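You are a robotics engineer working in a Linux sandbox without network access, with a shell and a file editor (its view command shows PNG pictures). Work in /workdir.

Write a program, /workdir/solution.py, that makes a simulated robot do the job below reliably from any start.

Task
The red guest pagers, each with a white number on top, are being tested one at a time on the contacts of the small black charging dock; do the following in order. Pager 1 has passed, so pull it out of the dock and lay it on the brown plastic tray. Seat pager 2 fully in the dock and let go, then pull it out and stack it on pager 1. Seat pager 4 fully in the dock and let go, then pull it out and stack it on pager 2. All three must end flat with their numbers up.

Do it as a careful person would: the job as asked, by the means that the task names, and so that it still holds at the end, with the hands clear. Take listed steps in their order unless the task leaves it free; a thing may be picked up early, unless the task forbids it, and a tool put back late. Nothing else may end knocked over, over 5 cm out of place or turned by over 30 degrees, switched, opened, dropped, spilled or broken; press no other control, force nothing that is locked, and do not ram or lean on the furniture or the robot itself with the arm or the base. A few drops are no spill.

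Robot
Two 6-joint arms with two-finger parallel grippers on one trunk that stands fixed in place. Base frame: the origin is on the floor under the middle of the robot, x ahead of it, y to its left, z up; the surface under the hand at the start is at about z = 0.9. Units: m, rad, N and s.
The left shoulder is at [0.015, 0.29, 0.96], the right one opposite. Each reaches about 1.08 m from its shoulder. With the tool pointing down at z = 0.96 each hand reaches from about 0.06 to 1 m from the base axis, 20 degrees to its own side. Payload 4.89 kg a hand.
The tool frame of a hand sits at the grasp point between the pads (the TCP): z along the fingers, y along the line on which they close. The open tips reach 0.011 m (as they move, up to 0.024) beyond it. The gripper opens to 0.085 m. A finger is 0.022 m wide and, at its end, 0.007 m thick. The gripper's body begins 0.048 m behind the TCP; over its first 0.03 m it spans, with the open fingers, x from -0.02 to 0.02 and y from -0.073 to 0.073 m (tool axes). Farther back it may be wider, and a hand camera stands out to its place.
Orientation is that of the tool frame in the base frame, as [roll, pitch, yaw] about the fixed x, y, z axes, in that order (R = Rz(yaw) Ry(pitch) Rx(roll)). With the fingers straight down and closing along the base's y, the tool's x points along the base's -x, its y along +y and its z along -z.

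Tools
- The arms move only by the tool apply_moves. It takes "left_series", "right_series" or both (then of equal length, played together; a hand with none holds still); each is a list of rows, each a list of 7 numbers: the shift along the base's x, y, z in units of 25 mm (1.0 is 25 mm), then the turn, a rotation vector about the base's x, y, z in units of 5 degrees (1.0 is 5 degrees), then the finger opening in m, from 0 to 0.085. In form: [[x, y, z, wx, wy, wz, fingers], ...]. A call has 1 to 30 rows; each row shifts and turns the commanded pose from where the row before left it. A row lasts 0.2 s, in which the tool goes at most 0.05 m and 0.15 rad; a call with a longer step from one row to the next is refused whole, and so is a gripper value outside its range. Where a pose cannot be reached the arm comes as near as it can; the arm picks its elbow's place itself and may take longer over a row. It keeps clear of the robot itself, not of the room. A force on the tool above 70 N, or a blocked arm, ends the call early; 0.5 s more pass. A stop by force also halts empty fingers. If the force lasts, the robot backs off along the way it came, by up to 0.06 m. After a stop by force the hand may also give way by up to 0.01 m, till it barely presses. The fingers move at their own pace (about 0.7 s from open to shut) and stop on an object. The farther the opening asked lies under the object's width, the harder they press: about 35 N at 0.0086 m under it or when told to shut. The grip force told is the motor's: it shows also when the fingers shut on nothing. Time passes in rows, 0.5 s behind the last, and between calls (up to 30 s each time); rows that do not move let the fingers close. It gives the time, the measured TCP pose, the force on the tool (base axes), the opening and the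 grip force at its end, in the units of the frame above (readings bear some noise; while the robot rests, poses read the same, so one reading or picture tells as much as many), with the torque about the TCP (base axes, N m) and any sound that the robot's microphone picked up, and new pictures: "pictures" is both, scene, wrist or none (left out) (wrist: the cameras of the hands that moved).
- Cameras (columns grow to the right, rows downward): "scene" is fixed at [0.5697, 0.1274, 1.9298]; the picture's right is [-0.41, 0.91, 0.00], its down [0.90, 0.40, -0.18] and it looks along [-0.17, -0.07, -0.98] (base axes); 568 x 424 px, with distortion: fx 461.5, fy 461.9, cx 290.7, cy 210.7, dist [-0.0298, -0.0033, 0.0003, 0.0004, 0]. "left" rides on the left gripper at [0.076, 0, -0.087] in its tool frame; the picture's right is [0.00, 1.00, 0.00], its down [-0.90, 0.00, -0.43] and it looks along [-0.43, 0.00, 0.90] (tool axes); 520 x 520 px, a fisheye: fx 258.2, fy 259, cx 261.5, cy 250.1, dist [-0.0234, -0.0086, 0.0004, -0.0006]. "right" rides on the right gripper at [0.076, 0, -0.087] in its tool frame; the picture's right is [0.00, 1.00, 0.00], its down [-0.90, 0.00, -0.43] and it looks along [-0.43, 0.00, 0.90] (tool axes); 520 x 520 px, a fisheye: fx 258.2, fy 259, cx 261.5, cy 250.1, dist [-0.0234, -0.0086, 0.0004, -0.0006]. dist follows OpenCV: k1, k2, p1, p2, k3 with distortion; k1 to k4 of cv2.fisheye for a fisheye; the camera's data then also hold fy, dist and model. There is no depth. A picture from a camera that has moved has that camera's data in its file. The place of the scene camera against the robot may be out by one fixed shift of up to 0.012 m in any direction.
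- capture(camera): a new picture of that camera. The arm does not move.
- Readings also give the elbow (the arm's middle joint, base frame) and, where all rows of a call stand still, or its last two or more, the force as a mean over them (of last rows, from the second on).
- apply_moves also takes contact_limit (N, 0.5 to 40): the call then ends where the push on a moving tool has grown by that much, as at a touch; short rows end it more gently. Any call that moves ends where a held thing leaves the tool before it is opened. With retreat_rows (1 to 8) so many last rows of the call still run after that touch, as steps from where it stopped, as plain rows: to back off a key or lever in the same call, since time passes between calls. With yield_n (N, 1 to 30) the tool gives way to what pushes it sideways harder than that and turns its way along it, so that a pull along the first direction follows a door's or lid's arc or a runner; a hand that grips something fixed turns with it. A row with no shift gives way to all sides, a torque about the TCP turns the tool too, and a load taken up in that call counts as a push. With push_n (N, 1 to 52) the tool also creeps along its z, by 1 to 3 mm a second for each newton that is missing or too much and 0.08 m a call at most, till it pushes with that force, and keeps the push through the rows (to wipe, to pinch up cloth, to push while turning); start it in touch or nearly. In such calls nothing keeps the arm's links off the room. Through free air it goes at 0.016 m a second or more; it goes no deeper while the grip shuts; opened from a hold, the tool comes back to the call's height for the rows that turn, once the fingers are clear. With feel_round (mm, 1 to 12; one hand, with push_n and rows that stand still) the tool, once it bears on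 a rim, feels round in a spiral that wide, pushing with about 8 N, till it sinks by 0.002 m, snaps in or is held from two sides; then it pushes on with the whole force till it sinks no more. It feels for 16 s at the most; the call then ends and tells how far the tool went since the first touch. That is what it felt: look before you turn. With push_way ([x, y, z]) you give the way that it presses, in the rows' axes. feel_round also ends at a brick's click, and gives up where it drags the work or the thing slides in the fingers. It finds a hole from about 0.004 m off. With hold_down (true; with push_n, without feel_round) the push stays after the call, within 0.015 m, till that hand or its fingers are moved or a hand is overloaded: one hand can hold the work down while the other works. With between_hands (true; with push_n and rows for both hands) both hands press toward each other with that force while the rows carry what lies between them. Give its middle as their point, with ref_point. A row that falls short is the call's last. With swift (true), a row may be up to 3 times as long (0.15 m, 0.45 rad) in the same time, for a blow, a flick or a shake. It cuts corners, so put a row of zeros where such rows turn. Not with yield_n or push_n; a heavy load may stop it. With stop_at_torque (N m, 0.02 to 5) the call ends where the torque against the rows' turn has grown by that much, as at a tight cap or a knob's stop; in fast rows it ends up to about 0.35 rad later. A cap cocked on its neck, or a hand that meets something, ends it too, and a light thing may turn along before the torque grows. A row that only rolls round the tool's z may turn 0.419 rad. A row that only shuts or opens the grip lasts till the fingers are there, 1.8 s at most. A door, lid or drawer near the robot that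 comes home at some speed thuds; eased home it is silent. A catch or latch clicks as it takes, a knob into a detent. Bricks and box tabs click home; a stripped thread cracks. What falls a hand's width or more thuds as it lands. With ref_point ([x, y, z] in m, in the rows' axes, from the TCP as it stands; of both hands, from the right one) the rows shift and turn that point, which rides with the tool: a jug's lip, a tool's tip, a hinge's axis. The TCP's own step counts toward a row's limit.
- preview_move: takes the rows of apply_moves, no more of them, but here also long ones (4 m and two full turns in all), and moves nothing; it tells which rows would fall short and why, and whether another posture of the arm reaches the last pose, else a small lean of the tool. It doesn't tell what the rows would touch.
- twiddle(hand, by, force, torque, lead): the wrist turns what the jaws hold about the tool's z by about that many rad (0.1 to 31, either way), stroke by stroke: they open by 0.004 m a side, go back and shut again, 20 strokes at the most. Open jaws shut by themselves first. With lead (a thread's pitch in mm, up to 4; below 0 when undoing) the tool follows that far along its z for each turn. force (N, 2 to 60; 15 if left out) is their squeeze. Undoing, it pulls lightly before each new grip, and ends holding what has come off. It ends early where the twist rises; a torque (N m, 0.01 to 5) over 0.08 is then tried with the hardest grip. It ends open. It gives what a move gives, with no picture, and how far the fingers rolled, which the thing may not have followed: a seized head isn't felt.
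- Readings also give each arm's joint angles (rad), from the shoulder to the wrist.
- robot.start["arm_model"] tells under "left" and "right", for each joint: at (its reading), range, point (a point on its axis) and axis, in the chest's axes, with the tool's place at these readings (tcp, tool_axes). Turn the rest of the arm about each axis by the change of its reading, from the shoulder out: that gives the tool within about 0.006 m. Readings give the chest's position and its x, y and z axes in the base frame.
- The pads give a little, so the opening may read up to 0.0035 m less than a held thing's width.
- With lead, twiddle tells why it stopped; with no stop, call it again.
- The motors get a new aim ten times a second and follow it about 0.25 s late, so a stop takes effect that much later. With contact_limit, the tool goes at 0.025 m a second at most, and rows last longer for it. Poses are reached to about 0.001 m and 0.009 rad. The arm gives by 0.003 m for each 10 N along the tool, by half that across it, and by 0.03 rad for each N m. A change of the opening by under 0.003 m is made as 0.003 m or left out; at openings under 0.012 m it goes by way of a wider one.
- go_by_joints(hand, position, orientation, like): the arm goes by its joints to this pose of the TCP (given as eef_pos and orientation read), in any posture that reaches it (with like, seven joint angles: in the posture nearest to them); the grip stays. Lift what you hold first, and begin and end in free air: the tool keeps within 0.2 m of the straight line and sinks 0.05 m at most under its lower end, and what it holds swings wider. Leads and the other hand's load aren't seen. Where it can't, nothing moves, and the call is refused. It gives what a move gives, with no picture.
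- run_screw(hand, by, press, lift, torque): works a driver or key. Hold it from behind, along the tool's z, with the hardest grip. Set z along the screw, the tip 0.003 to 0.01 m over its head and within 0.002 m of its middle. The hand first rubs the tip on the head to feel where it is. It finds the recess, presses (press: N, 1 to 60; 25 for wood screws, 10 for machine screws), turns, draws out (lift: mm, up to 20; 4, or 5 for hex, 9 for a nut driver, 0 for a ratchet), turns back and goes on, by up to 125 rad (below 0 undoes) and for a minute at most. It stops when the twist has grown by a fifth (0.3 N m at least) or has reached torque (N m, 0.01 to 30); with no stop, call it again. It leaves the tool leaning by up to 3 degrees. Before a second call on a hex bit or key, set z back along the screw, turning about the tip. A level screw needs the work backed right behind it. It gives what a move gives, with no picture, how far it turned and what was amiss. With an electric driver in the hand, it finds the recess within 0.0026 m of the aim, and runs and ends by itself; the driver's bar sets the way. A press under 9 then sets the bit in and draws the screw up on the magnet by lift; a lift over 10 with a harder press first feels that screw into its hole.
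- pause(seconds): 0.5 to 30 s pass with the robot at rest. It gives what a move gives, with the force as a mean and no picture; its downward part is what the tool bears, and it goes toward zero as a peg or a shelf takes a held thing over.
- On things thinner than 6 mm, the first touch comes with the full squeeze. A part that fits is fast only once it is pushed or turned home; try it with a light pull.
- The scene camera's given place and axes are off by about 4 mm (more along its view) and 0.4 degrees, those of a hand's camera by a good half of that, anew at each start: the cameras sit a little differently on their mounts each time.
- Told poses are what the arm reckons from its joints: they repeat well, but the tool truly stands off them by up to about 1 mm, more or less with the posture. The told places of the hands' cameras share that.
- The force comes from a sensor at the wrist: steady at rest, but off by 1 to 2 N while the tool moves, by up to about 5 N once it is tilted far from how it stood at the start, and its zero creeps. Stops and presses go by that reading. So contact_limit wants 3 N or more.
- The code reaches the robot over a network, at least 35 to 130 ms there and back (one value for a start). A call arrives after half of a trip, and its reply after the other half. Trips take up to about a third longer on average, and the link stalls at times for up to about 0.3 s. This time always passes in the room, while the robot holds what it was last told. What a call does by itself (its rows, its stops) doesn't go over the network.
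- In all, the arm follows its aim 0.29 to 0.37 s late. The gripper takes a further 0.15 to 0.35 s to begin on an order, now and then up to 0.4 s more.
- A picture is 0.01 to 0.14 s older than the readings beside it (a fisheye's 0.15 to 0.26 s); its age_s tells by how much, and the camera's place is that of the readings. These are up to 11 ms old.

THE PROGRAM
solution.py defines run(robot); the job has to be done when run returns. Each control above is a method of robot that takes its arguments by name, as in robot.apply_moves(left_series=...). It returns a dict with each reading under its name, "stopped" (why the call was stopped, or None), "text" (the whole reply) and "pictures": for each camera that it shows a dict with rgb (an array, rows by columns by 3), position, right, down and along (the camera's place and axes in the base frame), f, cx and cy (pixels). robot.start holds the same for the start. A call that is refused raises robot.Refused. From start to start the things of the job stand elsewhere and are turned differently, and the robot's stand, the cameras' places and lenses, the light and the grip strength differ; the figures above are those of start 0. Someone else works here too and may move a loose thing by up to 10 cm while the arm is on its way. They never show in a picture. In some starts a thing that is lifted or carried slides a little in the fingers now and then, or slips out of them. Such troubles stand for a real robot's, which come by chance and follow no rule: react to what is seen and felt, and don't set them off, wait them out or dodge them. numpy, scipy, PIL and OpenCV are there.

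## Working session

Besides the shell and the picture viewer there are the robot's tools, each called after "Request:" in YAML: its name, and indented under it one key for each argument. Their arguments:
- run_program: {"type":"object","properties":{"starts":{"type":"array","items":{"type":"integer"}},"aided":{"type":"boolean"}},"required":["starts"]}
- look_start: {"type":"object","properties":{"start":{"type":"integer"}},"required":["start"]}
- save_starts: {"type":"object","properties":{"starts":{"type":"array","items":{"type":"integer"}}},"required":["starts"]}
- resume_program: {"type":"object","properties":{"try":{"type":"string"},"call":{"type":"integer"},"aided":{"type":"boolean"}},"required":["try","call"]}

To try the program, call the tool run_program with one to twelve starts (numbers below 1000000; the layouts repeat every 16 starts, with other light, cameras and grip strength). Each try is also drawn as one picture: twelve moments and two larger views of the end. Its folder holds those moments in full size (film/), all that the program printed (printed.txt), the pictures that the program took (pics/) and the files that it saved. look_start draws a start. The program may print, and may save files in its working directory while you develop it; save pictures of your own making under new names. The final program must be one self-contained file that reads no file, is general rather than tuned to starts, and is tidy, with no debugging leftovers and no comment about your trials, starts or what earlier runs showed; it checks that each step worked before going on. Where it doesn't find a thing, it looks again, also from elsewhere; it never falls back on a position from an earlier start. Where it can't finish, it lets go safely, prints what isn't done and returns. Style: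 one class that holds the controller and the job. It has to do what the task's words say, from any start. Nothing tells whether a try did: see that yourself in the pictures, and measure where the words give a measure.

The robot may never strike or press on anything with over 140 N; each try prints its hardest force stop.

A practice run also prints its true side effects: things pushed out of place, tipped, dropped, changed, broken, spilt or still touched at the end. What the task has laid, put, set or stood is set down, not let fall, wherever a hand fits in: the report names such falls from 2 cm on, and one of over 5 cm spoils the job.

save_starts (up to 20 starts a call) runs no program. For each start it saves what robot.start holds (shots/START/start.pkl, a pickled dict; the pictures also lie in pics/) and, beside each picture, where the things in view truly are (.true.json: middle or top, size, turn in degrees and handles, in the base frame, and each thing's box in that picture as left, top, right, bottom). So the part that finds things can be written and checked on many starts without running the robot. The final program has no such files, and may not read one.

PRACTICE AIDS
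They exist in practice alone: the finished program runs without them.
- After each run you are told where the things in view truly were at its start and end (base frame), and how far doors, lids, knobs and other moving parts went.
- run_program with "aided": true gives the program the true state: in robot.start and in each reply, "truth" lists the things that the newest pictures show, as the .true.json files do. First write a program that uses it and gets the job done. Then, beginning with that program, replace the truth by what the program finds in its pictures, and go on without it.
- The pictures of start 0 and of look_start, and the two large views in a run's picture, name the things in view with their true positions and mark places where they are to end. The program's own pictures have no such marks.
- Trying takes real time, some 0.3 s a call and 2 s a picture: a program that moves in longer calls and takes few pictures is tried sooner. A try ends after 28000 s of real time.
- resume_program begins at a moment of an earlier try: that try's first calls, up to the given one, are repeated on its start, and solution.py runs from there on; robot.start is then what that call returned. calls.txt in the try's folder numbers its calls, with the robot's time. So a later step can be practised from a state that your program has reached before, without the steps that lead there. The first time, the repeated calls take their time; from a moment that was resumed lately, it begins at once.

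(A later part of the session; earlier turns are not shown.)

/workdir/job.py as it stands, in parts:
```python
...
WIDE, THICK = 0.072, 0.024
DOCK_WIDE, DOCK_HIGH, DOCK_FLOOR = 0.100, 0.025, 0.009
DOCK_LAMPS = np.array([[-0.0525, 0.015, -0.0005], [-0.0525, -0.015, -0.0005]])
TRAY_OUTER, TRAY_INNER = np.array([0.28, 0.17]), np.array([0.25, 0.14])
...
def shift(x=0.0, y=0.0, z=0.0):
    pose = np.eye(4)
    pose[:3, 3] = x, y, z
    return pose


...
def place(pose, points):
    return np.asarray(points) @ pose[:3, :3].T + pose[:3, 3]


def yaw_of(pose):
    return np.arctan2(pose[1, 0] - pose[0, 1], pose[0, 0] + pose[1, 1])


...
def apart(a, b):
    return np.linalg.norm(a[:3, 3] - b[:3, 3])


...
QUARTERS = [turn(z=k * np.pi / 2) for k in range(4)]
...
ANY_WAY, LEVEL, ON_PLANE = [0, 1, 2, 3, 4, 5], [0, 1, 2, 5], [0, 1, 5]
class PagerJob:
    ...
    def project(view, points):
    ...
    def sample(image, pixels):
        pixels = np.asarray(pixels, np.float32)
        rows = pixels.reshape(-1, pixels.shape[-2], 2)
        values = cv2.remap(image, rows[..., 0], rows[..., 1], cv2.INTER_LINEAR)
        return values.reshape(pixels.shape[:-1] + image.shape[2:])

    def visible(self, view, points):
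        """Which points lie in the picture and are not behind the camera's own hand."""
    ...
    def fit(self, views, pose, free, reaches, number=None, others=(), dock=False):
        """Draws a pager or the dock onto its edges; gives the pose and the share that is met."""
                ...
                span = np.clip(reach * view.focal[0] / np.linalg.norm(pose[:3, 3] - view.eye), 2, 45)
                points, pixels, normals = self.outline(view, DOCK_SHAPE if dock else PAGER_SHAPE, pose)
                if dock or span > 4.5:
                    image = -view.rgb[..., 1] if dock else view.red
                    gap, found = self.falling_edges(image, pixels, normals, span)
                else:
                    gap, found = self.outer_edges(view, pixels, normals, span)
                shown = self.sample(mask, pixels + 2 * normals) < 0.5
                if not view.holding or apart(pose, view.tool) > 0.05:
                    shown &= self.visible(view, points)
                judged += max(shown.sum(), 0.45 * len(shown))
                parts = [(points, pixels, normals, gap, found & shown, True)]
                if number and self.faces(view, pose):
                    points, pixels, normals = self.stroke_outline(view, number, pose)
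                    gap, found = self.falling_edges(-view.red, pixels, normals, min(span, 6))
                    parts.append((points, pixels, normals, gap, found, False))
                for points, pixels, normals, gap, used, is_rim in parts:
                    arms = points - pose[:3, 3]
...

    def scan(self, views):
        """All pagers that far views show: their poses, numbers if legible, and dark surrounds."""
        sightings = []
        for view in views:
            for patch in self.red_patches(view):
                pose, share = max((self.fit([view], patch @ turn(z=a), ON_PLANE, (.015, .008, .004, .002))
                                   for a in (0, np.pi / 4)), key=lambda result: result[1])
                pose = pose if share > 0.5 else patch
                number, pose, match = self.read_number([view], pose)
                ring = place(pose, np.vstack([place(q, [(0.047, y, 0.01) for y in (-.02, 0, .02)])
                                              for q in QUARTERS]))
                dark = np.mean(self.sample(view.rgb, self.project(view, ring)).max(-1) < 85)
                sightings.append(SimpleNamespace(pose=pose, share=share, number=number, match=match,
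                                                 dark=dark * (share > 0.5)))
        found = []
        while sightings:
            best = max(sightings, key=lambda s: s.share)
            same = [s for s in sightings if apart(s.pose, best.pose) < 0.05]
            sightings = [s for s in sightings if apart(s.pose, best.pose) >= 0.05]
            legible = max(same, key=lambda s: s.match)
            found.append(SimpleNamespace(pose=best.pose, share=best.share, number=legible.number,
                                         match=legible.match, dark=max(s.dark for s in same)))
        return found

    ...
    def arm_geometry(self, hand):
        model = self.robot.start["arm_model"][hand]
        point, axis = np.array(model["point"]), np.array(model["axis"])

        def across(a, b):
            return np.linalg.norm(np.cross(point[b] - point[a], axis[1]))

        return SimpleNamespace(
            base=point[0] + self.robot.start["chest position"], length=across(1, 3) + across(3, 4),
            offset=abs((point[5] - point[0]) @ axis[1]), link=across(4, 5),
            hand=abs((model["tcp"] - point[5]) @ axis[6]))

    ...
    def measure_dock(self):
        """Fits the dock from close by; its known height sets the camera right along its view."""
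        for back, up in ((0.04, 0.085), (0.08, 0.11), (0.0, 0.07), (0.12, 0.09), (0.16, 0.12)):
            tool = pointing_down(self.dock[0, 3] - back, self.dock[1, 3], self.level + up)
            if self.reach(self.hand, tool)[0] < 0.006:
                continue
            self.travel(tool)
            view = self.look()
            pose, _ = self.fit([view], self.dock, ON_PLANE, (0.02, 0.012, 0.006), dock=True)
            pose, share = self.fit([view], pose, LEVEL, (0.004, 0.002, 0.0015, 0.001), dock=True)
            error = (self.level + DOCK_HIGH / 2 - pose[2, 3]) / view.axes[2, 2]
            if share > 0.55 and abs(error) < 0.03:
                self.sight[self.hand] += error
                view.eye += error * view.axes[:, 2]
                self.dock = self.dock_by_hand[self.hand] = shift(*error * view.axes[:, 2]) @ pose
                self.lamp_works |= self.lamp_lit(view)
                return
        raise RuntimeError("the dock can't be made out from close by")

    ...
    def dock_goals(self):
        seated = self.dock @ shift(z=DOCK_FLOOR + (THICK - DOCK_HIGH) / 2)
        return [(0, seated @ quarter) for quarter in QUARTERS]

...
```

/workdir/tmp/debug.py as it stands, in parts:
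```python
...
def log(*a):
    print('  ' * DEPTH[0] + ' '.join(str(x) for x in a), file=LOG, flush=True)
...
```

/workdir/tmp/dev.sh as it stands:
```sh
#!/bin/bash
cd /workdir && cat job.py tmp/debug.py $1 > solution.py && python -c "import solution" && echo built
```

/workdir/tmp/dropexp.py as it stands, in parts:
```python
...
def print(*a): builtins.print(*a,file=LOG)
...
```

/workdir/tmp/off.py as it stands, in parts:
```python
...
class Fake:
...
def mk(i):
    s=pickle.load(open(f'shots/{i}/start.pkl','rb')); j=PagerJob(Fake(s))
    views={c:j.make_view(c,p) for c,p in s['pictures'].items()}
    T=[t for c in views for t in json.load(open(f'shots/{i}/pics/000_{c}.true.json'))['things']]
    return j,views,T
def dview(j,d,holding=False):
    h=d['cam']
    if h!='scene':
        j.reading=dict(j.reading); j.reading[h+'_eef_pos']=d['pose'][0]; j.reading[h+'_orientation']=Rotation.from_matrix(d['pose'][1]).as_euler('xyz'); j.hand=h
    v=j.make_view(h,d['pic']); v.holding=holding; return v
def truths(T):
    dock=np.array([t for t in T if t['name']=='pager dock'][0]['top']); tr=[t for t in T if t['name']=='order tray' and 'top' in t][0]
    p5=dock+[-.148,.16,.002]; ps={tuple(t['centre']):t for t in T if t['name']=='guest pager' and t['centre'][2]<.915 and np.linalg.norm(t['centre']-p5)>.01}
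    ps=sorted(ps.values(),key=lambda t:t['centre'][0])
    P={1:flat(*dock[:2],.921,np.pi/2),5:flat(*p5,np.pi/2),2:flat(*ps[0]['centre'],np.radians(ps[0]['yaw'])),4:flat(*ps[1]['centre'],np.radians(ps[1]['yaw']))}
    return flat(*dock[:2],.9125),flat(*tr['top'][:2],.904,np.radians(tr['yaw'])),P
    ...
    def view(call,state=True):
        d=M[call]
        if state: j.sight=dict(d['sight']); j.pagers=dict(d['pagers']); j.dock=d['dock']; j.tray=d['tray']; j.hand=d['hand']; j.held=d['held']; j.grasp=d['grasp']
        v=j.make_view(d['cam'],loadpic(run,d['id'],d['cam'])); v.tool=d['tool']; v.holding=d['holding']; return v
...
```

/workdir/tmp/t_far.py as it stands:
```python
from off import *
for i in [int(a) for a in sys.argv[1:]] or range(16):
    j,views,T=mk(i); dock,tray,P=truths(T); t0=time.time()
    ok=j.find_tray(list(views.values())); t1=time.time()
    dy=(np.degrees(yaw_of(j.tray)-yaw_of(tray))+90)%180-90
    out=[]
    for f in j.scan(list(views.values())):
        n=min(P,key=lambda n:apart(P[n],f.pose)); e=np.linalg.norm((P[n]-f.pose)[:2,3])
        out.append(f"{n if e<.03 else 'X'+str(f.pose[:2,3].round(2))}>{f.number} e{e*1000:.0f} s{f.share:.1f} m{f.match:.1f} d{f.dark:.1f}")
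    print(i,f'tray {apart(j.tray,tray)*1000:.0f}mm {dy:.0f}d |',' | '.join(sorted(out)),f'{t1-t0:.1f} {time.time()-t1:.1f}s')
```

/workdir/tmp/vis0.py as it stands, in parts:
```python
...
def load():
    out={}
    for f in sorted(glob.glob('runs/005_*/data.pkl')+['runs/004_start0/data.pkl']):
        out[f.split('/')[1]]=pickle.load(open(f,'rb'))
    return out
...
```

```bash
cd /workdir && python - <<'EOF'
s=open('job.py').read()
def rep(a,b,n=1):
    global s
    assert s.count(a)>=1,a
    s=s.replace(a,b)
rep("offset=abs((point[5] - point[0]) @ axis[1]), link=across(4, 5),","offset=abs((point[5] - point[0]) @ axis[1]), link=abs((point[6] - point[5]) @ axis[5]),")
rep("""                ring = place(pose, np.vstack([place(q, [(0.047, y, 0.01) for y in (-.02, 0, .02)])
                                              for q in QUARTERS]))
                dark = np.mean(self.sample(view.rgb, self.project(view, ring)).max(-1) < 85)
                sightings.append(SimpleNamespace(pose=pose, share=share, number=number, match=match,
                                                 dark=dark * (share > 0.5)))
""","""                sightings.append(SimpleNamespace(pose=pose, share=share, number=number, match=match,
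                                                 dark=self.dark_surround(view, pose) * (share > 0.4)))
""")
rep('''    def scan(self, views):
''','''    def dark_surround(self, view, pose):
        """The share of a pager's surround that is black, as the dock's rim is."""
        spokes = list(product((-0.024, -0.008, 0.008, 0.024), (0.041, 0.044, 0.047, 0.05, 0.053), (0.004,)))
        points = np.array([place(pose @ quarter, spokes) for quarter in QUARTERS]).reshape(16, 5, 3)
        pixels = self.project(view, points)
        black = (self.sample(view.rgb, pixels).max(-1) < 85) & (self.sample(view.red, pixels) < 20)
        return np.mean((black & self.visible(view, points)).any(1))

    def scan(self, views):
''')
rep("""                if not view.holding or apart(pose, view.tool) > 0.05:
""","""                if dock:
                    shown &= points[:, 2] > pose[2, 3]
                if not view.holding or apart(pose, view.tool) > 0.05:
""")
rep("""            pose, _ = self.fit([view], self.dock, ON_PLANE, (0.02, 0.012, 0.006), dock=True)
""","""            pose = self.dock
            if not self.dock_by_hand:
                pose, _ = self.fit([view], shift(z=SEATED) @ pose, ON_PLANE, (0.015, 0.008, 0.004))
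                pose = shift(z=-SEATED) @ pose
            pose, _ = self.fit([view], pose, ON_PLANE, (0.007, 0.005), dock=True)
""")
rep("DOCK_LAMPS =","SEATED = DOCK_FLOOR + (THICK - DOCK_HIGH) / 2\nDOCK_LAMPS =")
rep("""        seated = self.dock @ shift(z=DOCK_FLOOR + (THICK - DOCK_HIGH) / 2)
        return [(0, seated @ quarter) for quarter in QUARTERS]""","""        return [(0, self.dock @ shift(z=SEATED) @ quarter) for quarter in QUARTERS]""")
open('job.py','w').write(s)
EOF
python tmp/t_far.py | sed 's/ m[0-9.]*//g' | cut -c1-170
cat > tmp/t1.py <<'EOF'
from off import *
import pickle
for run,i in [('005_start1',1),('005_start2',2),('005_start3',3),('005_start6',6),('005_start9',9),('004_start0',0)]:
    j,views,T=mk(i); dock,tray,P=truths(T)
    D=pickle.load(open(f'runs/{run}/data.pkl','rb'))
    for d in D:
        if d['cam']=='scene' or np.linalg.norm(d['pose'][0]-dock[:3,3])>.25 or d['opening']<.08: continue
        v=dview(j,d); out=[]
        for off in ((.004,0),(-.004,.004),(0,-.004)):
            p,_=j.fit([v],shift(*off)@dock,ON_PLANE,(.007,.005),dock=True); p,s=j.fit([v],p,LEVEL,(.004,.002,.0015,.001),dock=True)
            e=(.9125-p[2,3])/v.axes[2,2]; p=shift(*e*v.axes[:,2])@p
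            out.append('%s e%.1f y%.1f s%.2f'%((1000*(p-dock)[:2,3]).round(1),1000*e,np.degrees(yaw_of(p)),s))
        print(run,d['name'],(d['pose'][0]-dock[:3,3]).round(2),*out[:2],sep=' | ')
EOF
python tmp/t1.py
```

```text
0 tray 4mm -1d | 1>None e7 s0.7 d1.0 | 2>2 e1 s1.0 d0.1 | 4>4 e1 s1.0 d0.0 | 5>5 e2 s1.0 d0.2 0.2 0.2s
1 tray 2mm 0d | 1>1 e3 s0.7 d1.0 | 2>2 e3 s1.0 d0.0 | 4>4 e1 s1.0 d0.1 | 5>5 e3 s1.0 d0.0 0.2 0.2s
2 tray 1mm -2d | 1>None e13 s0.8 d1.0 | 2>2 e1 s1.0 d0.0 | 4>4 e12 s1.0 d0.2 | 5>5 e12 s1.0 d0.0 0.2 0.1s
3 tray 7mm -1d | 1>1 e9 s0.6 d1.0 | 2>2 e6 s1.0 d0.0 | 4>4 e6 s1.0 d0.0 | 5>5 e7 s1.0 d0.0 0.2 0.2s
4 tray 4mm 2d | 1>None e4 s0.5 d0.8 | 2>2 e13 s1.0 d0.0 | 4>None e4 s1.0 d0.0 | 5>None e3 s1.0 d0.0 0.2 0.2s
5 tray 0mm 0d | 1>None e18 s0.9 d1.0 | 2>2 e4 s1.0 d0.1 | 4>4 e8 s1.0 d0.0 | 5>5 e2 s1.0 d0.1 0.2 0.2s
6 tray 4mm -1d | 1>None e2 s0.7 d1.0 | 2>2 e5 s1.0 d0.0 | 4>4 e5 s1.0 d0.1 | 5>5 e3 s0.8 d0.0 0.2 0.1s
7 tray 4mm 1d | 1>None e16 s0.6 d0.9 | 2>2 e8 s1.0 d0.0 | 4>4 e1 s1.0 d0.0 | 5>5 e1 s1.0 d0.1 0.2 0.2s
8 tray 9mm 1d | 1>None e16 s0.9 d1.0 | 2>2 e13 s1.0 d0.0 | 4>4 e13 s1.0 d0.0 | 5>5 e14 s1.0 d0.0 0.2 0.2s
9 tray 2mm -1d | 1>None e6 s0.9 d1.0 | 2>2 e6 s1.0 d0.0 | 4>4 e6 s1.0 d0.0 | 5>5 e6 s1.0 d0.0 0.2 0.1s
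10 tray 8mm -1d | 1>1 e6 s0.8 d0.5 | 2>2 e10 s1.0 d0.2 | 4>4 e7 s1.0 d0.0 | 5>5 e1 s1.0 d0.2 0.2 0.2s
11 tray 7mm 0d | 1>None e8 s0.7 d1.0 | 2>2 e12 s1.0 d0.0 | 4>4 e11 s1.0 d0.0 | 5>5 e11 s1.0 d0.0 0.2 0.2s
12 tray 2mm 0d | 1>None e6 s0.7 d1.0 | 2>2 e5 s1.0 d0.0 | 4>4 e5 s1.0 d0.0 | 5>5 e6 s1.0 d0.0 0.2 0.1s
13 tray 3mm 0d | 1>None e4 s0.6 d1.0 | 2>2 e4 s1.0 d0.2 | 4>4 e4 s1.0 d0.0 | 5>5 e4 s1.0 d0.0 0.2 0.2s
14 tray 4mm 3d | 1>None e9 s0.7 d1.0 | 2>2 e5 s1.0 d0.0 | 4>4 e5 s1.0 d0.0 | 5>5 e6 s1.0 d0.0 0.2 0.1s
15 tray 5mm 2d | 1>None e11 s1.0 d1.0 | 2>2 e5 s1.0 d0.2 | 4>4 e3 s1.0 d0.0 | 5>5 e7 s1.0 d0.0 0.2 0.2s
005_start1 | dockfar | [-0.08  0.    0.12] | [-2.  -1.2] e-1.7 y0.0 s0.99 | [-2.  -1.2] e-1.7 y0.0 s0.99
005_start1 | p1_hover | [0.   0.   0.07] | [-1.3 -1.1] e-0.9 y-0.0 s0.97 | [-1.3 -1.1] e-0.9 y-0.0 s0.97
005_start1 | p1_turn | [0.   0.   0.07] | [-1.3 -0. ] e-0.8 y0.1 s1.00 | [-1.3 -0. ] e-0.8 y0.1 s1.00
005_start1 | p1_turn | [0.   0.   0.07] | [-0.6 -1.8] e-1.0 y-0.1 s1.00 | [-0.6 -1.8] e-1.0 y-0.1 s1.00
005_start1 | p1_near | [-0.    0.    0.06] | [-1. -1.] e-0.5 y0.0 s0.97 | [-1. -1.] e-0.5 y0.0 s0.97
005_start1 | p2dock_after | [ 0.   -0.    0.08] | [-1.3 -1.1] e-0.8 y-0.1 s1.00 | [-1.3 -1.1] e-0.8 y-0.0 s1.00
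005_start1 | waited | [ 0.   -0.    0.08] | [-1.4 -1.1] e-0.9 y-0.0 s0.99 | [-1.4 -1.1] e-0.9 y-0.0 s0.99
005_start1 | p2out_hover | [ 0.   -0.    0.07] | [-1.7 -1. ] e-0.6 y0.0 s0.98 | [-1.8 -1. ] e-0.6 y0.0 s0.98
005_start1 | p2out_near | [ 0.   -0.    0.06] | [-1.2 -1.3] e-0.6 y-0.1 s0.97 | [-1.2 -1.3] e-0.6 y-0.1 s0.97
005_start1 | p4_hover | [-0.16 -0.16  0.07] | [4. 0.] e-0.0 y0.0 s0.00 | [-4.  4.] e-0.0 y0.0 s0.00
005_start1 | p4_near | [-0.16 -0.16  0.05] | [4. 0.] e-0.0 y0.0 s0.00 | [-4.  4.] e-0.0 y0.0 s0.00
005_start1 | p4dock_after | [0.   0.   0.08] | [-1.3 -1.1] e-0.6 y0.0 s0.97 | [-1.3 -1.1] e-0.6 y0.0 s0.97
005_start1 | p4out_hover | [0.   0.   0.07] | [-1.4 -1.3] e-0.6 y0.0 s0.98 | [-1.4 -1.3] e-0.6 y0.0 s0.98
005_start1 | p4out_near | [0.   0.   0.06] | [-0.9 -1. ] e-0.7 y-0.0 s0.94 | [-0.9 -1. ] e-0.7 y-0.0 s0.94
005_start2 | dockfar | [-0.08 -0.    0.12] | [ 0.5 -0.8] e-3.0 y-0.2 s0.91 | [ 0.3 -0.8] e-3.1 y-0.2 s0.89
005_start2 | p1_hover | [0.   0.   0.07] | [ 0.1 -0.7] e-3.4 y-0.2 s0.99 | [ 0.1 -0.7] e-3.4 y-0.2 s0.99
005_start2 | p1_turn | [0.   0.   0.07] | [-0.1 -0.4] e-2.9 y-0.2 s1.00 | [-0.1 -0.4] e-2.9 y-0.2 s1.00
005_start2 | p1_turn | [0.   0.   0.07] | [ 0.1 -0.6] e-2.7 y-0.2 s0.98 | [ 0.1 -0.6] e-2.7 y-0.2 s0.98
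005_start2 | p1_near | [0.   0.   0.06] | [-0.3 -0.7] e-2.8 y-0.1 s0.97 | [-0.3 -0.7] e-2.8 y-0.1 s0.97
005_start2 | p2dock_after | [-0.    0.    0.08] | [-0.1 -0.5] e-2.7 y-0.1 s0.99 | [-0.1 -0.5] e-2.7 y-0.1 s0.99
005_start2 | waited | [-0.    0.    0.08] | [-0.1 -0.5] e-2.6 y-0.2 s0.99 | [-0.1 -0.5] e-2.6 y-0.2 s0.99
005_start2 | p2out_hover | [-0.    0.    0.07] | [-0.3 -0.5] e-3.2 y-0.2 s0.97 | [-0.3 -0.5] e-3.2 y-0.2 s0.97
005_start2 | p2out_near | [-0.    0.    0.06] | [-0.  -0.5] e-2.9 y-0.1 s0.97 | [-0.  -0.5] e-2.9 y-0.1 s0.97
005_start2 | p2tray_re_hover | [-0.12  0.15  0.07] | [4. 0.] e-0.0 y0.0 s0.00 | [-4.  4.] e-0.0 y0.0 s0.00
005_start2 | p2tray_re_near | [-0.12  0.15  0.07] | [4. 0.] e-0.0 y0.0 s0.00 | [-4.  4.] e-0.0 y0.0 s0.00
005_start2 | p4dock_after | [-0.    0.    0.08] | [-0.1 -0.9] e-3.1 y-0.2 s0.99 | [-0.1 -0.9] e-3.1 y-0.2 s0.99
005_start2 | p4out_hover | [-0.    0.    0.07] | [-0.1 -0.7] e-3.0 y-0.2 s0.97 | [-0.1 -0.7] e-3.0 y-0.2 s0.97
005_start2 | p4out_near | [0.   0.   0.06] | [ 0.3 -0.8] e-2.6 y-0.1 s0.97 | [ 0.3 -0.8] e-2.6 y-0.1 s0.97
005_start2 | p4tray_re_hover | [-0.12  0.14  0.07] | [4. 0.] e-0.0 y0.0 s0.00 | [-4.  4.] e-0.0 y0.0 s0.00
005_start2 | p4tray_re_near | [-0.12  0.14  0.07] | [4. 0.] e-0.0 y0.0 s0.00 | [-4.  4.] e-0.0 y0.0 s0.00
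005_start3 | dockfar | [-0.08  0.    0.12] | [-2.1 -0.8] e2.7 y-0.2 s0.99 | [-2.1 -0.8] e2.7 y-0.2 s0.99
005_start3 | p1_hover | [0.   0.   0.07] | [-1.2 -0.5] e3.5 y-0.1 s1.00 | [-1.2 -0.5] e3.5 y-0.1 s1.00
005_start3 | p1_turn | [0.   0.   0.07] | [-1.7  0.5] e2.9 y-0.1 s0.98 | [-1.7  0.5] e2.9 y-0.1 s0.98
005_start3 | p1_turn | [ 0.   -0.    0.07] | [-0.5 -1.3] e2.7 y-0.2 s0.97 | [-0.5 -1.3] e2.7 y-0.2 s0.97
005_start3 | p1_near | [-0.   -0.    0.06] | [-1.1 -0.4] e3.3 y-0.2 s0.99 | [-1.1 -0.4] e3.3 y-0.2 s0.99
005_start3 | p2dock_after | [-0.   -0.    0.08] | [-1.5 -0.7] e3.1 y-0.2 s0.99 | [-1.5 -0.7] e3.1 y-0.2 s0.99
005_start3 | waited | [-0.   -0.    0.08] | [-1.5 -0.7] e3.1 y-0.2 s0.99 | [-1.5 -0.7] e3.1 y-0.2 s0.99
005_start3 | p2out_hover | [-0.   -0.    0.07] | [-1.3 -0.7] e3.2 y-0.1 s0.99 | [-1.3 -0.7] e3.2 y-0.1 s0.99
005_start3 | p2out_near | [-0.    0.    0.06] | [-1.2 -0.5] e3.2 y-0.2 s0.99 | [-1.2 -0.5] e3.2 y-0.2 s0.99
005_start3 | p4dock_after | [-0.    0.    0.08] | [-1.4 -0.5] e3.2 y-0.2 s0.99 | [-1.4 -0.5] e3.2 y-0.2 s0.99
005_start3 | p4out_hover | [-0.    0.    0.07] | [-1.1 -0.6] e3.4 y-0.2 s0.99 | [-1.1 -0.6] e3.4 y-0.2 s0.99
005_start3 | p4out_near | [-0.    0.    0.06] | [-1.4 -0.5] e3.1 y-0.3 s0.99 | [-1.4 -0.5] e3.1 y-0.3 s0.99
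005_start6 | dockfar | [-0.08 -0.    0.12] | [-1.4 -1.3] e-2.7 y-0.2 s0.98 | [-1.4 -1.3] e-2.7 y-0.2 s0.98
005_start6 | p1_hover | [-0.   -0.    0.07] | [-1.2 -0.9] e-1.9 y-0.3 s0.98 | [-1.2 -0.9] e-1.9 y-0.3 s0.98
005_start6 | p1_turn | [ 0.   -0.    0.07] | [-1.2  0.8] e-2.3 y-0.2 s0.98 | [-1.2  0.8] e-2.3 y-0.2 s0.98
005_start6 | p1_turn | [ 0.   -0.    0.07] | [-0.1 -1.6] e-2.0 y-0.3 s0.98 | [-0.1 -1.6] e-2.0 y-0.3 s0.98
005_start6 | p1_near | [ 0.   -0.    0.06] | [-1.2 -0.9] e-1.9 y-0.1 s0.96 | [-1.2 -0.9] e-1.9 y-0.1 s0.96
005_start6 | p2_hover | [-0.21 -0.05  0.07] | [4. 0.] e-0.0 y0.0 s0.00 | [-4.  4.] e-0.0 y0.0 s0.00
005_start6 | p2_near | [-0.13 -0.08  0.05] | [4. 0.] e-0.0 y0.0 s0.00 | [-4.  4.] e-0.0 y0.0 s0.00
005_start6 | p2dock_after | [ 0.   -0.    0.08] | [-1.7 -0.6] e-2.0 y-0.2 s0.98 | [-1.7 -0.6] e-2.0 y-0.2 s0.98
005_start6 | waited | [ 0.   -0.    0.08] | [-1.7 -0.6] e-2.0 y-0.2 s0.99 | [-1.7 -0.6] e-2.0 y-0.2 s0.99
005_start6 | p2out_hover | [ 0.   -0.    0.07] | [-1.7 -0.9] e-2.2 y-0.2 s0.98 | [-1.7 -0.9] e-2.2 y-0.2 s0.98
005_start6 | p2out_near | [-0.    0.    0.06] | [-1. -1.] e-2.0 y-0.2 s0.93 | [-1. -1.] e-2.0 y-0.2 s0.93
005_start6 | p4_near | [-0.16 -0.18  0.05] | [4. 0.] e-0.0 y0.0 s0.00 | [-4.  4.] e-0.0 y0.0 s0.00
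005_start6 | p4dock_re_hover | [-0.12 -0.12  0.07] | [4. 0.] e-0.0 y0.0 s0.00 | [-4.  4.] e-0.0 y0.0 s0.00
005_start6 | p4dock_re_near | [-0.11 -0.12  0.05] | [4. 0.] e-0.0 y0.0 s0.00 | [-4.  4.] e-0.0 y0.0 s0.00
005_start6 | p4dock_after | [-0.   -0.    0.08] | [-1.5 -0.2] e-2.0 y-0.2 s1.00 | [-1.5 -0.2] e-2.0 y-0.2 s1.00
005_start6 | p4out_hover | [-0.   -0.    0.07] | [-1.7 -0.4] e-2.1 y-0.3 s0.98 | [-1.7 -0.4] e-2.1 y-0.3 s0.98
005_start6 | p4out_near | [-0.    0.    0.06] | [-1.4 -0.4] e-2.1 y-0.1 s0.93 | [-1.4 -0.4] e-2.1 y-0.1 s0.93
005_start9 | dockfar | [-0.08 -0.    0.12] | [-6.7 -0.3] e-2.8 y-0.2 s0.79 | [-6.7 -0.3] e-2.8 y-0.2 s0.79
005_start9 | p1_hover | [-0.   -0.    0.07] | [-1.3 -0.4] e-3.0 y-0.2 s1.00 | [-1.3 -0.4] e-3.0 y-0.2 s1.00
005_start9 | p1_turn | [-0.   -0.    0.07] | [-1.1  0.5] e-2.8 y-0.1 s0.98 | [-1.1  0.5] e-2.8 y-0.1 s0.98
005_start9 | p1_turn | [-0.   -0.    0.07] | [-0.4 -1. ] e-3.1 y-0.2 s0.97 | [-0.4 -1. ] e-3.1 y-0.2 s0.97
005_start9 | p1_near | [-0.   -0.    0.06] | [-1.2 -0.6] e-2.9 y-0.1 s0.99 | [-1.2 -0.6] e-2.9 y-0.1 s0.99
005_start9 | p2dock_re_hover | [-0.14 -0.01  0.07] | [4. 0.] e-0.0 y0.0 s0.00 | [-4.  4.] e-0.0 y0.0 s0.00
005_start9 | p2dock_re_near | [-0.15 -0.01  0.05] | [4. 0.] e-0.0 y0.0 s0.00 | [-4.  4.] e-0.0 y0.0 s0.00
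005_start9 | p2dock_re_hover | [-0.15 -0.01  0.07] | [4. 0.] e-0.0 y0.0 s0.00 | [-4.  4.] e-0.0 y0.0 s0.00
005_start9 | p2dock_re_near | [-0.15 -0.01  0.05] | [4. 0.] e-0.0 y0.0 s0.00 | [-4.  4.] e-0.0 y0.0 s0.00
005_start9 | p2dock_after | [ 0.   -0.    0.08] | [-1.3 -0.4] e-2.6 y-0.1 s0.99 | [-1.3 -0.4] e-2.6 y-0.1 s0.99
005_start9 | waited | [ 0.   -0.    0.08] | [-1.3 -0.5] e-2.6 y-0.1 s0.99 | [-1.3 -0.5] e-2.6 y-0.1 s0.99
005_start9 | p2out_hover | [0.   0.   0.07] | [-1.  -0.5] e-2.5 y-0.2 s0.98 | [-1.  -0.5] e-2.5 y-0.2 s0.98
005_start9 | p2out_near | [0.   0.   0.06] | [-1.1 -0.2] e-2.6 y-0.1 s0.99 | [-1.1 -0.2] e-2.6 y-0.1 s0.99
005_start9 | p4dock_after | [-0.    0.    0.08] | [-1.3 -0.5] e-2.8 y-0.1 s0.98 | [-1.3 -0.5] e-2.8 y-0.1 s0.98
005_start9 | p4out_hover | [-0.    0.    0.07] | [-1.1 -0.2] e-2.7 y-0.1 s0.99 | [-1.1 -0.2] e-2.7 y-0.1 s0.99
005_start9 | p4out_near | [0.   0.   0.06] | [-1.4 -0.6] e-2.8 y-0.1 s0.99 | [-1.4 -0.6] e-2.8 y-0.1 s0.99
004_start0 | dockfar | [-0.08 -0.    0.12] | [ 0.3 -0.5] e-2.5 y-0.0 s0.98 | [ 0.3 -0.5] e-2.5 y-0.0 s0.98
004_start0 | p1_hover | [ 0.   -0.    0.07] | [-0.1 -0.3] e-2.0 y-0.1 s0.97 | [-0.1 -0.3] e-2.0 y-0.1 s0.97
004_start0 | p1_turn | [ 0.   -0.    0.07] | [-0.5  0. ] e-1.8 y0.1 s0.98 | [-0.5  0. ] e-1.8 y0.1 s0.98
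004_start0 | p1_turn | [ 0.   -0.    0.07] | [0.7 0. ] e-1.6 y-0.1 s0.98 | [0.7 0. ] e-1.6 y-0.1 s0.98
004_start0 | p1_near | [ 0.   -0.    0.06] | [-0.1 -0.3] e-1.6 y-0.1 s0.98 | [-0.1 -0.3] e-1.6 y-0.1 s0.98
```

```bash
cd /workdir && python - <<'EOF'
s=open('job.py').read()
def rep(a,b,n=1):
    global s
    assert s.count(a)>=1,a
    s=s.replace(a,b)
rep("((0.04, 0.085), (0.08, 0.11), (0.0, 0.07), (0.12, 0.09), (0.16, 0.12))","((0.0, 0.08), (0.02, 0.095), (0.05, 0.09), (0.08, 0.11), (0.12, 0.1), (0.16, 0.12))")
open('job.py','w').write(s)
EOF
cat > tmp/lg.sh <<'EOF'
#!/bin/bash
# condensed log
grep -E '^ *(> (seat|stack|put_aside|park|take|put )|< (plan|recognise|put |take|lamp|measure_dock|is_seated|check_grasp False|travel False|halt_before False|examine False))|STOP|Trace|Error' runs/$1/log.txt | grep -v 'STOP stopped in row .*changed by as much' | sed -E 's/^ +//; s/pose=//; s/number=/n/; s/share=/s/; s/score=[0-9.]*//; s/\([0-9.]+s\)//; s/np.float64//g' | cut -c1-${2:-150}
EOF
chmod +x tmp/lg.sh; tmp/dev.sh
```

```text
built
```

Request:
run_program:
  starts: [1,3,9]
  aided: true

```text
start 1: the program ran to its end; ended at 154 s after 101 calls; force stops 0; side effects: none; picture: runs/009_start1/film.png
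truly, at the start (base frame, m): guest pager middle [0.768, -0.04, 0.921], turned 90.0 degrees; order tray top [0.419, 0.248, 0.903], turned 60.0 degrees; guest pager middle [0.511, -0.091, 0.912], turned -63.0 degrees; pager dock top [0.768, -0.04, 0.91], turned -90.0 degrees; guest pager middle [0.603, -0.203, 0.912], turned 121.0 degrees; checker switch middle [0.761, 0.24, 1.025], turned to -26.0 degrees (shut -26.0, open 26.0); guest pager middle [0.62, 0.12, 0.912], turned 90.0 degrees; reader seven key middle [0.528, -0.303, 0.936], slid to -0.0 (shut 0.0, open 0.004); reader clear key middle [0.502, -0.303, 0.936], slid to -0.0 (shut 0.0, open 0.004); reader four key middle [0.554, -0.303, 0.936], slid to -0.0 (shut 0.0, open 0.004); reader one key middle [0.58, -0.303, 0.936], slid to -0.0 (shut 0.0, open 0.004); reader eight key middle [0.528, -0.33, 0.936], slid to -0.0 (shut 0.0, open 0.004); reader zero key middle [0.502, -0.33, 0.936], slid to -0.0 (shut 0.0, open 0.004); order tray middle [0.419, 0.248, 0.907], turned 60.0 degrees; reader five key middle [0.554, -0.33, 0.936], slid to -0.0 (shut 0.0, open 0.004); reader two key middle [0.58, -0.33, 0.936], slid to -0.0 (shut 0.0, open 0.004)
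truly, at the end (base frame, m): guest pager middle [0.411, 0.248, 0.916], turned 60.0 degrees; order tray top [0.419, 0.248, 0.903], turned 60.0 degrees; guest pager middle [0.411, 0.248, 0.94], turned -120.0 degrees; pager dock top [0.768, -0.04, 0.91], turned -90.0 degrees; guest pager middle [0.411, 0.248, 0.964], turned 60.0 degrees; bain marie heat dial middle [0.514, 0.53, 0.95], turned to 270.0 degrees (shut 270.0, open 0.0); paper napkin middle [0.398, 0.548, 0.9], its own corners [[0.498, 0.5, 0.9], [0.498, 0.5, 0.901], [0.298, 0.5, 0.9], [0.298, 0.5, 0.9]], 51% lying open; juice key middle [0.612, -0.588, 1.024], slid to -0.0 (shut 0.0, open 0.004); soda key middle [0.612, -0.63, 1.024], slid to -0.0 (shut 0.0, open 0.004); pan lid middle [0.687, 0.567, 1.13], turned -90.0 degrees; clear key middle [0.612, -0.672, 1.024], slid to -0.0 (shut 0.0, open 0.004); cash key middle [0.612, -0.714, 1.024], slid to -0.0 (shut 0.0, open 0.004)
truly, parts that move: checker switch turns from -26 (shut) to 26 (open) degrees: -26 at the start, -26 to -26 on the way, -26 at the end; reader seven key slides from 0 (shut) to 4 (open) mm: -0 at the start, -0 to -0 on the way, -0 at the end; reader clear key slides from 0 (shut) to 4 (open) mm: -0 at the start, -0 to -0 on the way, -0 at the end; reader four key slides from 0 (shut) to 4 (open) mm: -0 at the start, -0 to -0 on the way, -0 at the end; reader one key slides from 0 (shut) to 4 (open) mm: -0 at the start, -0 to -0 on the way, -0 at the end; reader eight key slides from 0 (shut) to 4 (open) mm: -0 at the start, -0 to -0 on the way, -0 at the end; reader zero key slides from 0 (shut) to 4 (open) mm: -0 at the start, -0 to -0 on the way, -0 at the end; reader five key slides from 0 (shut) to 4 (open) mm: -0 at the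 start, -0 to -0 on the way, -0 at the end
Done: lay pager 1 on the tray.
Done: seat pager 2 in the dock.
Done: stack pager 2 on pager 1.
Done: seat pager 4 in the dock.
Done: stack pager 4 on pager 2.
time 153.9 calls 101 pics 36

start 3: the program ran to its end; ended at 176 s after 109 calls; force stops 0; side effects: none; picture: runs/009_start3/film.png
truly, at the start (base frame, m): guest pager middle [0.718, 0.01, 0.921], turned 90.0 degrees; order tray top [0.474, 0.374, 0.903], turned -1.0 degrees; guest pager middle [0.332, 0.068, 0.912], turned 161.0 degrees; pager dock top [0.718, 0.01, 0.91], turned -90.0 degrees; guest pager middle [0.463, -0.032, 0.912], turned -127.0 degrees; reader one key middle [0.53, -0.253, 0.936], slid to -0.0 (shut 0.0, open 0.004); reader four key middle [0.504, -0.253, 0.936], slid to -0.0 (shut 0.0, open 0.004); reader seven key middle [0.478, -0.253, 0.936], slid to -0.0 (shut 0.0, open 0.004); reader two key middle [0.53, -0.28, 0.936], slid to -0.0 (shut 0.0, open 0.004); reader five key middle [0.504, -0.28, 0.936], slid to -0.0 (shut 0.0, open 0.004); reader clear key middle [0.452, -0.253, 0.936], slid to -0.0 (shut 0.0, open 0.004); reader eight key middle [0.478, -0.28, 0.936], slid to -0.0 (shut 0.0, open 0.004); reader zero key middle [0.452, -0.28, 0.936], slid to -0.0 (shut 0.0, open 0.004); reader three key middle [0.53, -0.307, 0.936], slid to -0.0 (shut 0.0, open 0.004); reader six key middle [0.504, -0.307, 0.936], slid to -0.0 (shut 0.0, open 0.004); card reader middle [0.53, -0.28, 0.916], turned -90.0 degrees
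truly, at the end (base frame, m): guest pager middle [0.466, 0.381, 0.916], turned 90.0 degrees; order tray top [0.474, 0.374, 0.903], turned -1.0 degrees; guest pager middle [0.465, 0.382, 0.94], turned -180.0 degrees; pager dock top [0.718, 0.01, 0.91], turned -90.0 degrees; guest pager middle [0.464, 0.383, 0.964], turned -90.0 degrees; juice key middle [0.562, -0.538, 1.024], slid to -0.0 (shut 0.0, open 0.004); soda key middle [0.562, -0.58, 1.024], slid to -0.0 (shut 0.0, open 0.004); clear key middle [0.562, -0.622, 1.024], slid to -0.0 (shut 0.0, open 0.004); bain marie heat dial middle [0.464, 0.58, 0.95], turned to 270.0 degrees (shut 270.0, open 0.0); pan lid middle [0.637, 0.617, 1.13], turned -90.0 degrees; cash key middle [0.562, -0.664, 1.024], slid to -0.0 (shut 0.0, open 0.004); paper napkin middle [0.348, 0.598, 0.9], its own corners [[0.448, 0.55, 0.9], [0.448, 0.55, 0.901], [0.248, 0.55, 0.9], [0.248, 0.55, 0.9]], 51% lying open; burger key middle [0.61, -0.538, 1.024], slid to -0.0 (shut 0.0, open 0.004); hot dog key middle [0.61, -0.58, 1.024], slid to -0.0 (shut 0.0, open 0.004); ayran key middle [0.61, -0.622, 1.024], slid to -0.0 (shut 0.0, open 0.004); food pan middle [0.637, 0.617, 1.063], turned -90.0 degrees
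truly, parts that move: reader one key slides from 0 (shut) to 4 (open) mm: -0 at the start, -0 to -0 on the way, -0 at the end; reader four key slides from 0 (shut) to 4 (open) mm: -0 at the start, -0 to -0 on the way, -0 at the end; reader seven key slides from 0 (shut) to 4 (open) mm: -0 at the start, -0 to -0 on the way, -0 at the end; reader two key slides from 0 (shut) to 4 (open) mm: -0 at the start, -0 to -0 on the way, -0 at the end; reader five key slides from 0 (shut) to 4 (open) mm: -0 at the start, -0 to -0 on the way, -0 at the end; reader clear key slides from 0 (shut) to 4 (open) mm: -0 at the start, -0 to -0 on the way, -0 at the end; reader eight key slides from 0 (shut) to 4 (open) mm: -0 at the start, -0 to -0 on the way, -0 at the end; reader zero key slides from 0 (shut) to 4 (open) mm: -0 at the start, -0 to -0 on the way, -0 at the end
Done: lay pager 1 on the tray.
Done: seat pager 2 in the dock.
Done: stack pager 2 on pager 1.
Done: seat pager 4 in the dock.
Done: stack pager 4 on pager 2.
time 175.6 calls 109 pics 37

start 9: the program ran to its end; ended at 206 s after 123 calls; force stops 0; side effects: none; picture: runs/009_start9/film.png
truly, at the start (base frame, m): guest pager middle [0.818, -0.04, 0.921], turned 90.0 degrees; order tray top [0.538, 0.331, 0.903], turned -7.0 degrees; guest pager middle [0.465, -0.075, 0.912], turned 1.0 degrees; pager dock top [0.818, -0.04, 0.91], turned -90.0 degrees; guest pager middle [0.609, -0.183, 0.912], turned 22.0 degrees; reader seven key middle [0.578, -0.303, 0.936], slid to -0.0 (shut 0.0, open 0.004); reader four key middle [0.604, -0.303, 0.936], slid to -0.0 (shut 0.0, open 0.004); reader clear key middle [0.552, -0.303, 0.936], slid to -0.0 (shut 0.0, open 0.004); reader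 one key middle [0.63, -0.303, 0.936], slid to -0.0 (shut 0.0, open 0.004); reader eight key middle [0.578, -0.33, 0.936], slid to -0.0 (shut 0.0, open 0.004); reader five key middle [0.604, -0.33, 0.936], slid to -0.0 (shut 0.0, open 0.004); reader zero key middle [0.552, -0.33, 0.936], slid to -0.0 (shut 0.0, open 0.004); reader two key middle [0.63, -0.33, 0.936], slid to -0.0 (shut 0.0, open 0.004); reader nine key middle [0.578, -0.357, 0.936], slid to -0.0 (shut 0.0, open 0.004); reader six key middle [0.604, -0.357, 0.936], slid to -0.0 (shut 0.0, open 0.004); reader ok key middle [0.552, -0.357, 0.936], slid to -0.0 (shut 0.0, open 0.004)
truly, at the end (base frame, m): guest pager middle [0.499, 0.315, 0.916], turned -6.0 degrees; order tray top [0.538, 0.331, 0.903], turned -7.0 degrees; guest pager middle [0.501, 0.316, 0.94], turned -6.0 degrees; pager dock top [0.818, -0.04, 0.91], turned -90.0 degrees; guest pager middle [0.503, 0.319, 0.964], turned -7.0 degrees; paper napkin middle [0.448, 0.548, 0.9], its own corners [[0.548, 0.5, 0.9], [0.548, 0.5, 0.901], [0.348, 0.5, 0.9], [0.348, 0.5, 0.9]], 51% lying open; bain marie heat dial middle [0.564, 0.53, 0.95], turned to 270.0 degrees (shut 270.0, open 0.0)
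truly, parts that move: reader seven key slides from 0 (shut) to 4 (open) mm: -0 at the start, -0 to -0 on the way, -0 at the end; reader four key slides from 0 (shut) to 4 (open) mm: -0 at the start, -0 to -0 on the way, -0 at the end; reader clear key slides from 0 (shut) to 4 (open) mm: -0 at the start, -0 to -0 on the way, -0 at the end; reader one key slides from 0 (shut) to 4 (open) mm: -0 at the start, -0 to -0 on the way, -0 at the end; reader eight key slides from 0 (shut) to 4 (open) mm: -0 at the start, -0 to -0 on the way, -0 at the end; reader five key slides from 0 (shut) to 4 (open) mm: -0 at the start, -0 to -0 on the way, -0 at the end; reader zero key slides from 0 (shut) to 4 (open) mm: -0 at the start, -0 to -0 on the way, -0 at the end; reader two key slides from 0 (shut) to 4 (open) mm: -0 at the start, -0 to -0 on the way, -0 at the end
Pager 1 slipped out of the fingers.
Pager 1 slipped out of the fingers.
Done: lay pager 1 on the tray.
Done: seat pager 2 in the dock.
Done: stack pager 2 on pager 1.
Done: seat pager 4 in the dock.
Done: stack pager 4 on pager 2.
time 205.8 calls 123 pics 42
```

```bash
cd /workdir; tmp/lg.sh 009_start9 130
```

```text
> park left
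> park right
< lamp_lit True  
< measure_dock None P(0.8168 -0.0404 0.9125 y-0.2 t0.0) sight {'left': 0.0, 'right': (-0.002966493519348182), 'scene': 0.0} lamp T
> stack [1]
< plan {cost=5.637 hand=right grasp=T(0.0000 0.0000 0.0215 y0 l0)}  
< recognise {P(0.8171 -0.0396 0.9210 y89.9 t0.0) n1 s0.992 } ERR [-0.9  0.4  0. ] yaw -0.1 
< plan {cost=5.630 hand=right grasp=T(0.0000 0.0000 0.0215 y-90 l0)}  
> take 1 T(0.0000 0.0000 0.0215 y-90 l0)
< recognise {P(0.8177 -0.0406 0.9210 y89.9 t0.0) n1 s0.942 } ERR [-0.3 -0.6  0. ] yaw -0.1 
< take True  
#17 t=33.6 right rows=25 lim=None -> [0.5586, 0.0942, 0.9693] F [-0.1, 0.2, 0.2] o 0.0622 0.2 STOP stopped in row 16 (right hand):
< travel False  
< halt_before False  
< plan {cost=6.080 hand=right grasp=T(0.0000 0.0000 0.0215 y0 l0)}  
< recognise {P(0.5748 0.0222 0.9120 y42.3 t0.0) n1 s1.000 } ERR [-1.2 -0.8  0. ] yaw 0.3 
< plan {cost=6.366 hand=right grasp=T(0.0000 0.0000 0.0215 y0 l0)}  
> take 1 T(0.0000 0.0000 0.0215 y0 l0)
< recognise {P(0.5753 0.0223 0.9120 y42.2 t0.0) n1 s0.875 } ERR [-0.7 -0.7  0. ] yaw 0.2 
< take True  
#28 t=53.3 right rows=23 lim=None -> [0.5227, 0.1689, 0.9704] F [0.3, -0.5, 0.0] o 0.0622 0.0 STOP stopped in row 15 (right hand):
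< travel False  
< halt_before False  
< plan {cost=6.275 hand=right grasp=T(0.0000 0.0000 0.0215 y90 l0)}  
< recognise {P(0.5339 0.1557 0.9120 y-36.0 t0.0) n1 s1.000 } ERR [-0.1 -1.3  0. ] yaw -0.0 
< plan {cost=6.257 hand=right grasp=T(0.0000 0.0000 0.0215 y0 l0)}  
> take 1 T(0.0000 0.0000 0.0215 y0 l0)
< recognise {P(0.5329 0.1574 0.9120 y-36.0 t0.0) n1 s0.942 } ERR [-1.1  0.4  0. ] yaw -0.0 
< take True  
> put P(0.4987 0.3143 0.9160 y-6.0 t0.0) 0.033
< put True  
< recognise {P(0.4981 0.3157 0.9160 y-6.3 t0.0) n1 s0.975 } ERR [-0.9  0.7  0. ] yaw -0.3 
> seat 2
< plan {cost=2.025 hand=right grasp=T(0.0000 0.0000 0.0215 y0 l0)}  
< recognise {P(0.4641 -0.0754 0.9120 y1.2 t0.0) n2 s1.000 } ERR [-0.9 -0.4  0. ] yaw 0.2 
< plan {cost=2.023 hand=right grasp=T(0.0000 0.0000 0.0215 y0 l0)}  
> take 2 T(0.0000 0.0000 0.0215 y0 l0)
< recognise {P(0.4644 -0.0757 0.9120 y1.1 t0.0) n2 s0.825 } ERR [-0.6 -0.7  0. ] yaw 0.1 
< take True  
> put P(0.8168 -0.0404 0.9210 y-0.2 t0.0) 0.028
< put True  
< recognise {P(0.8175 -0.0413 0.9210 y-0.0 t0.0) n2 s0.942 } ERR [-0.5 -0.3  0. ] yaw -0.0 
< lamp_lit True  
< is_seated True  
> stack [1, 2]
< plan {cost=2.110 hand=right grasp=T(0.0000 0.0000 0.0215 y0 l0)}  
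< recognise {P(0.8167 -0.0403 0.9210 y-0.0 t0.0) n2 s0.992 } ERR [-1.3  0.7  0. ] yaw -0.0 
< plan {cost=2.110 hand=right grasp=T(0.0000 0.0000 0.0215 y0 l0)}  
> take 2 T(0.0000 0.0000 0.0215 y0 l0)
< recognise {P(0.8175 -0.0414 0.9210 y-0.0 t0.0) n2 s0.892 } ERR [-0.5 -0.4  0. ] yaw -0.0 
< take True  
< recognise {P(0.4992 0.3169 0.9160 y-6.3 t0.0) n1 s1.000 } ERR [0.2 1.9 0. ] yaw -0.3 
> put P(0.4992 0.3169 0.9400 y-6.3 t0.0) 0.012
< put True  
< recognise {P(0.4995 0.3173 0.9400 y-6.4 t0.0) n2 s0.858 } ERR [-1.5  0.3  0. ] yaw -0.4 
> seat 4
< plan {cost=2.380 hand=right grasp=T(0.0000 0.0000 0.0215 y0 l0)}  
< recognise {P(0.6083 -0.1837 0.9120 y21.4 t0.0) n4 s1.000 } ERR [-0.7 -0.7  0. ] yaw -0.6 
< plan {cost=2.376 hand=right grasp=T(0.0000 0.0000 0.0215 y0 l0)}  
> take 4 T(0.0000 0.0000 0.0215 y0 l0)
< recognise {P(0.6085 -0.1836 0.9120 y21.6 t0.0) n4 s1.000 } ERR [-0.5 -0.6  0. ] yaw -0.4 
< take True  
> put P(0.8168 -0.0404 0.9210 y-0.2 t0.0) 0.028
< put True  
< recognise {P(0.8173 -0.0399 0.9210 y-0.3 t0.0) n4 s0.842 } ERR [-0.7  0.1  0. ] yaw -0.3 
< lamp_lit True  
< is_seated True  
> stack [1, 2, 4]
< plan {cost=3.397 hand=right grasp=T(0.0000 0.0000 0.0215 y0 l0)}  
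< recognise {P(0.8167 -0.0389 0.9210 y-0.3 t0.0) n4 s0.992 } ERR [-1.3  1.1  0. ] yaw -0.3 
< plan {cost=3.397 hand=right grasp=T(0.0000 0.0000 0.0215 y0 l0)}  
> take 4 T(0.0000 0.0000 0.0215 y0 l0)
< recognise {P(0.8175 -0.0400 0.9210 y-0.5 t0.0) n4 s0.825 } ERR [-0.5  0.   0. ] yaw -0.5 
< take True  
< recognise {P(0.5005 0.3185 0.9400 y-6.5 t0.0) n2 s1.000 } ERR [-0.5  1.5  0. ] yaw -0.5 
> put P(0.5005 0.3185 0.9640 y-6.5 t0.0) 0.012
< put True  
< recognise {P(0.5020 0.3190 0.9640 y-6.9 t0.0) n4 s0.967 } ERR [-1. -0.  0.] yaw 0.1 
> park right
```

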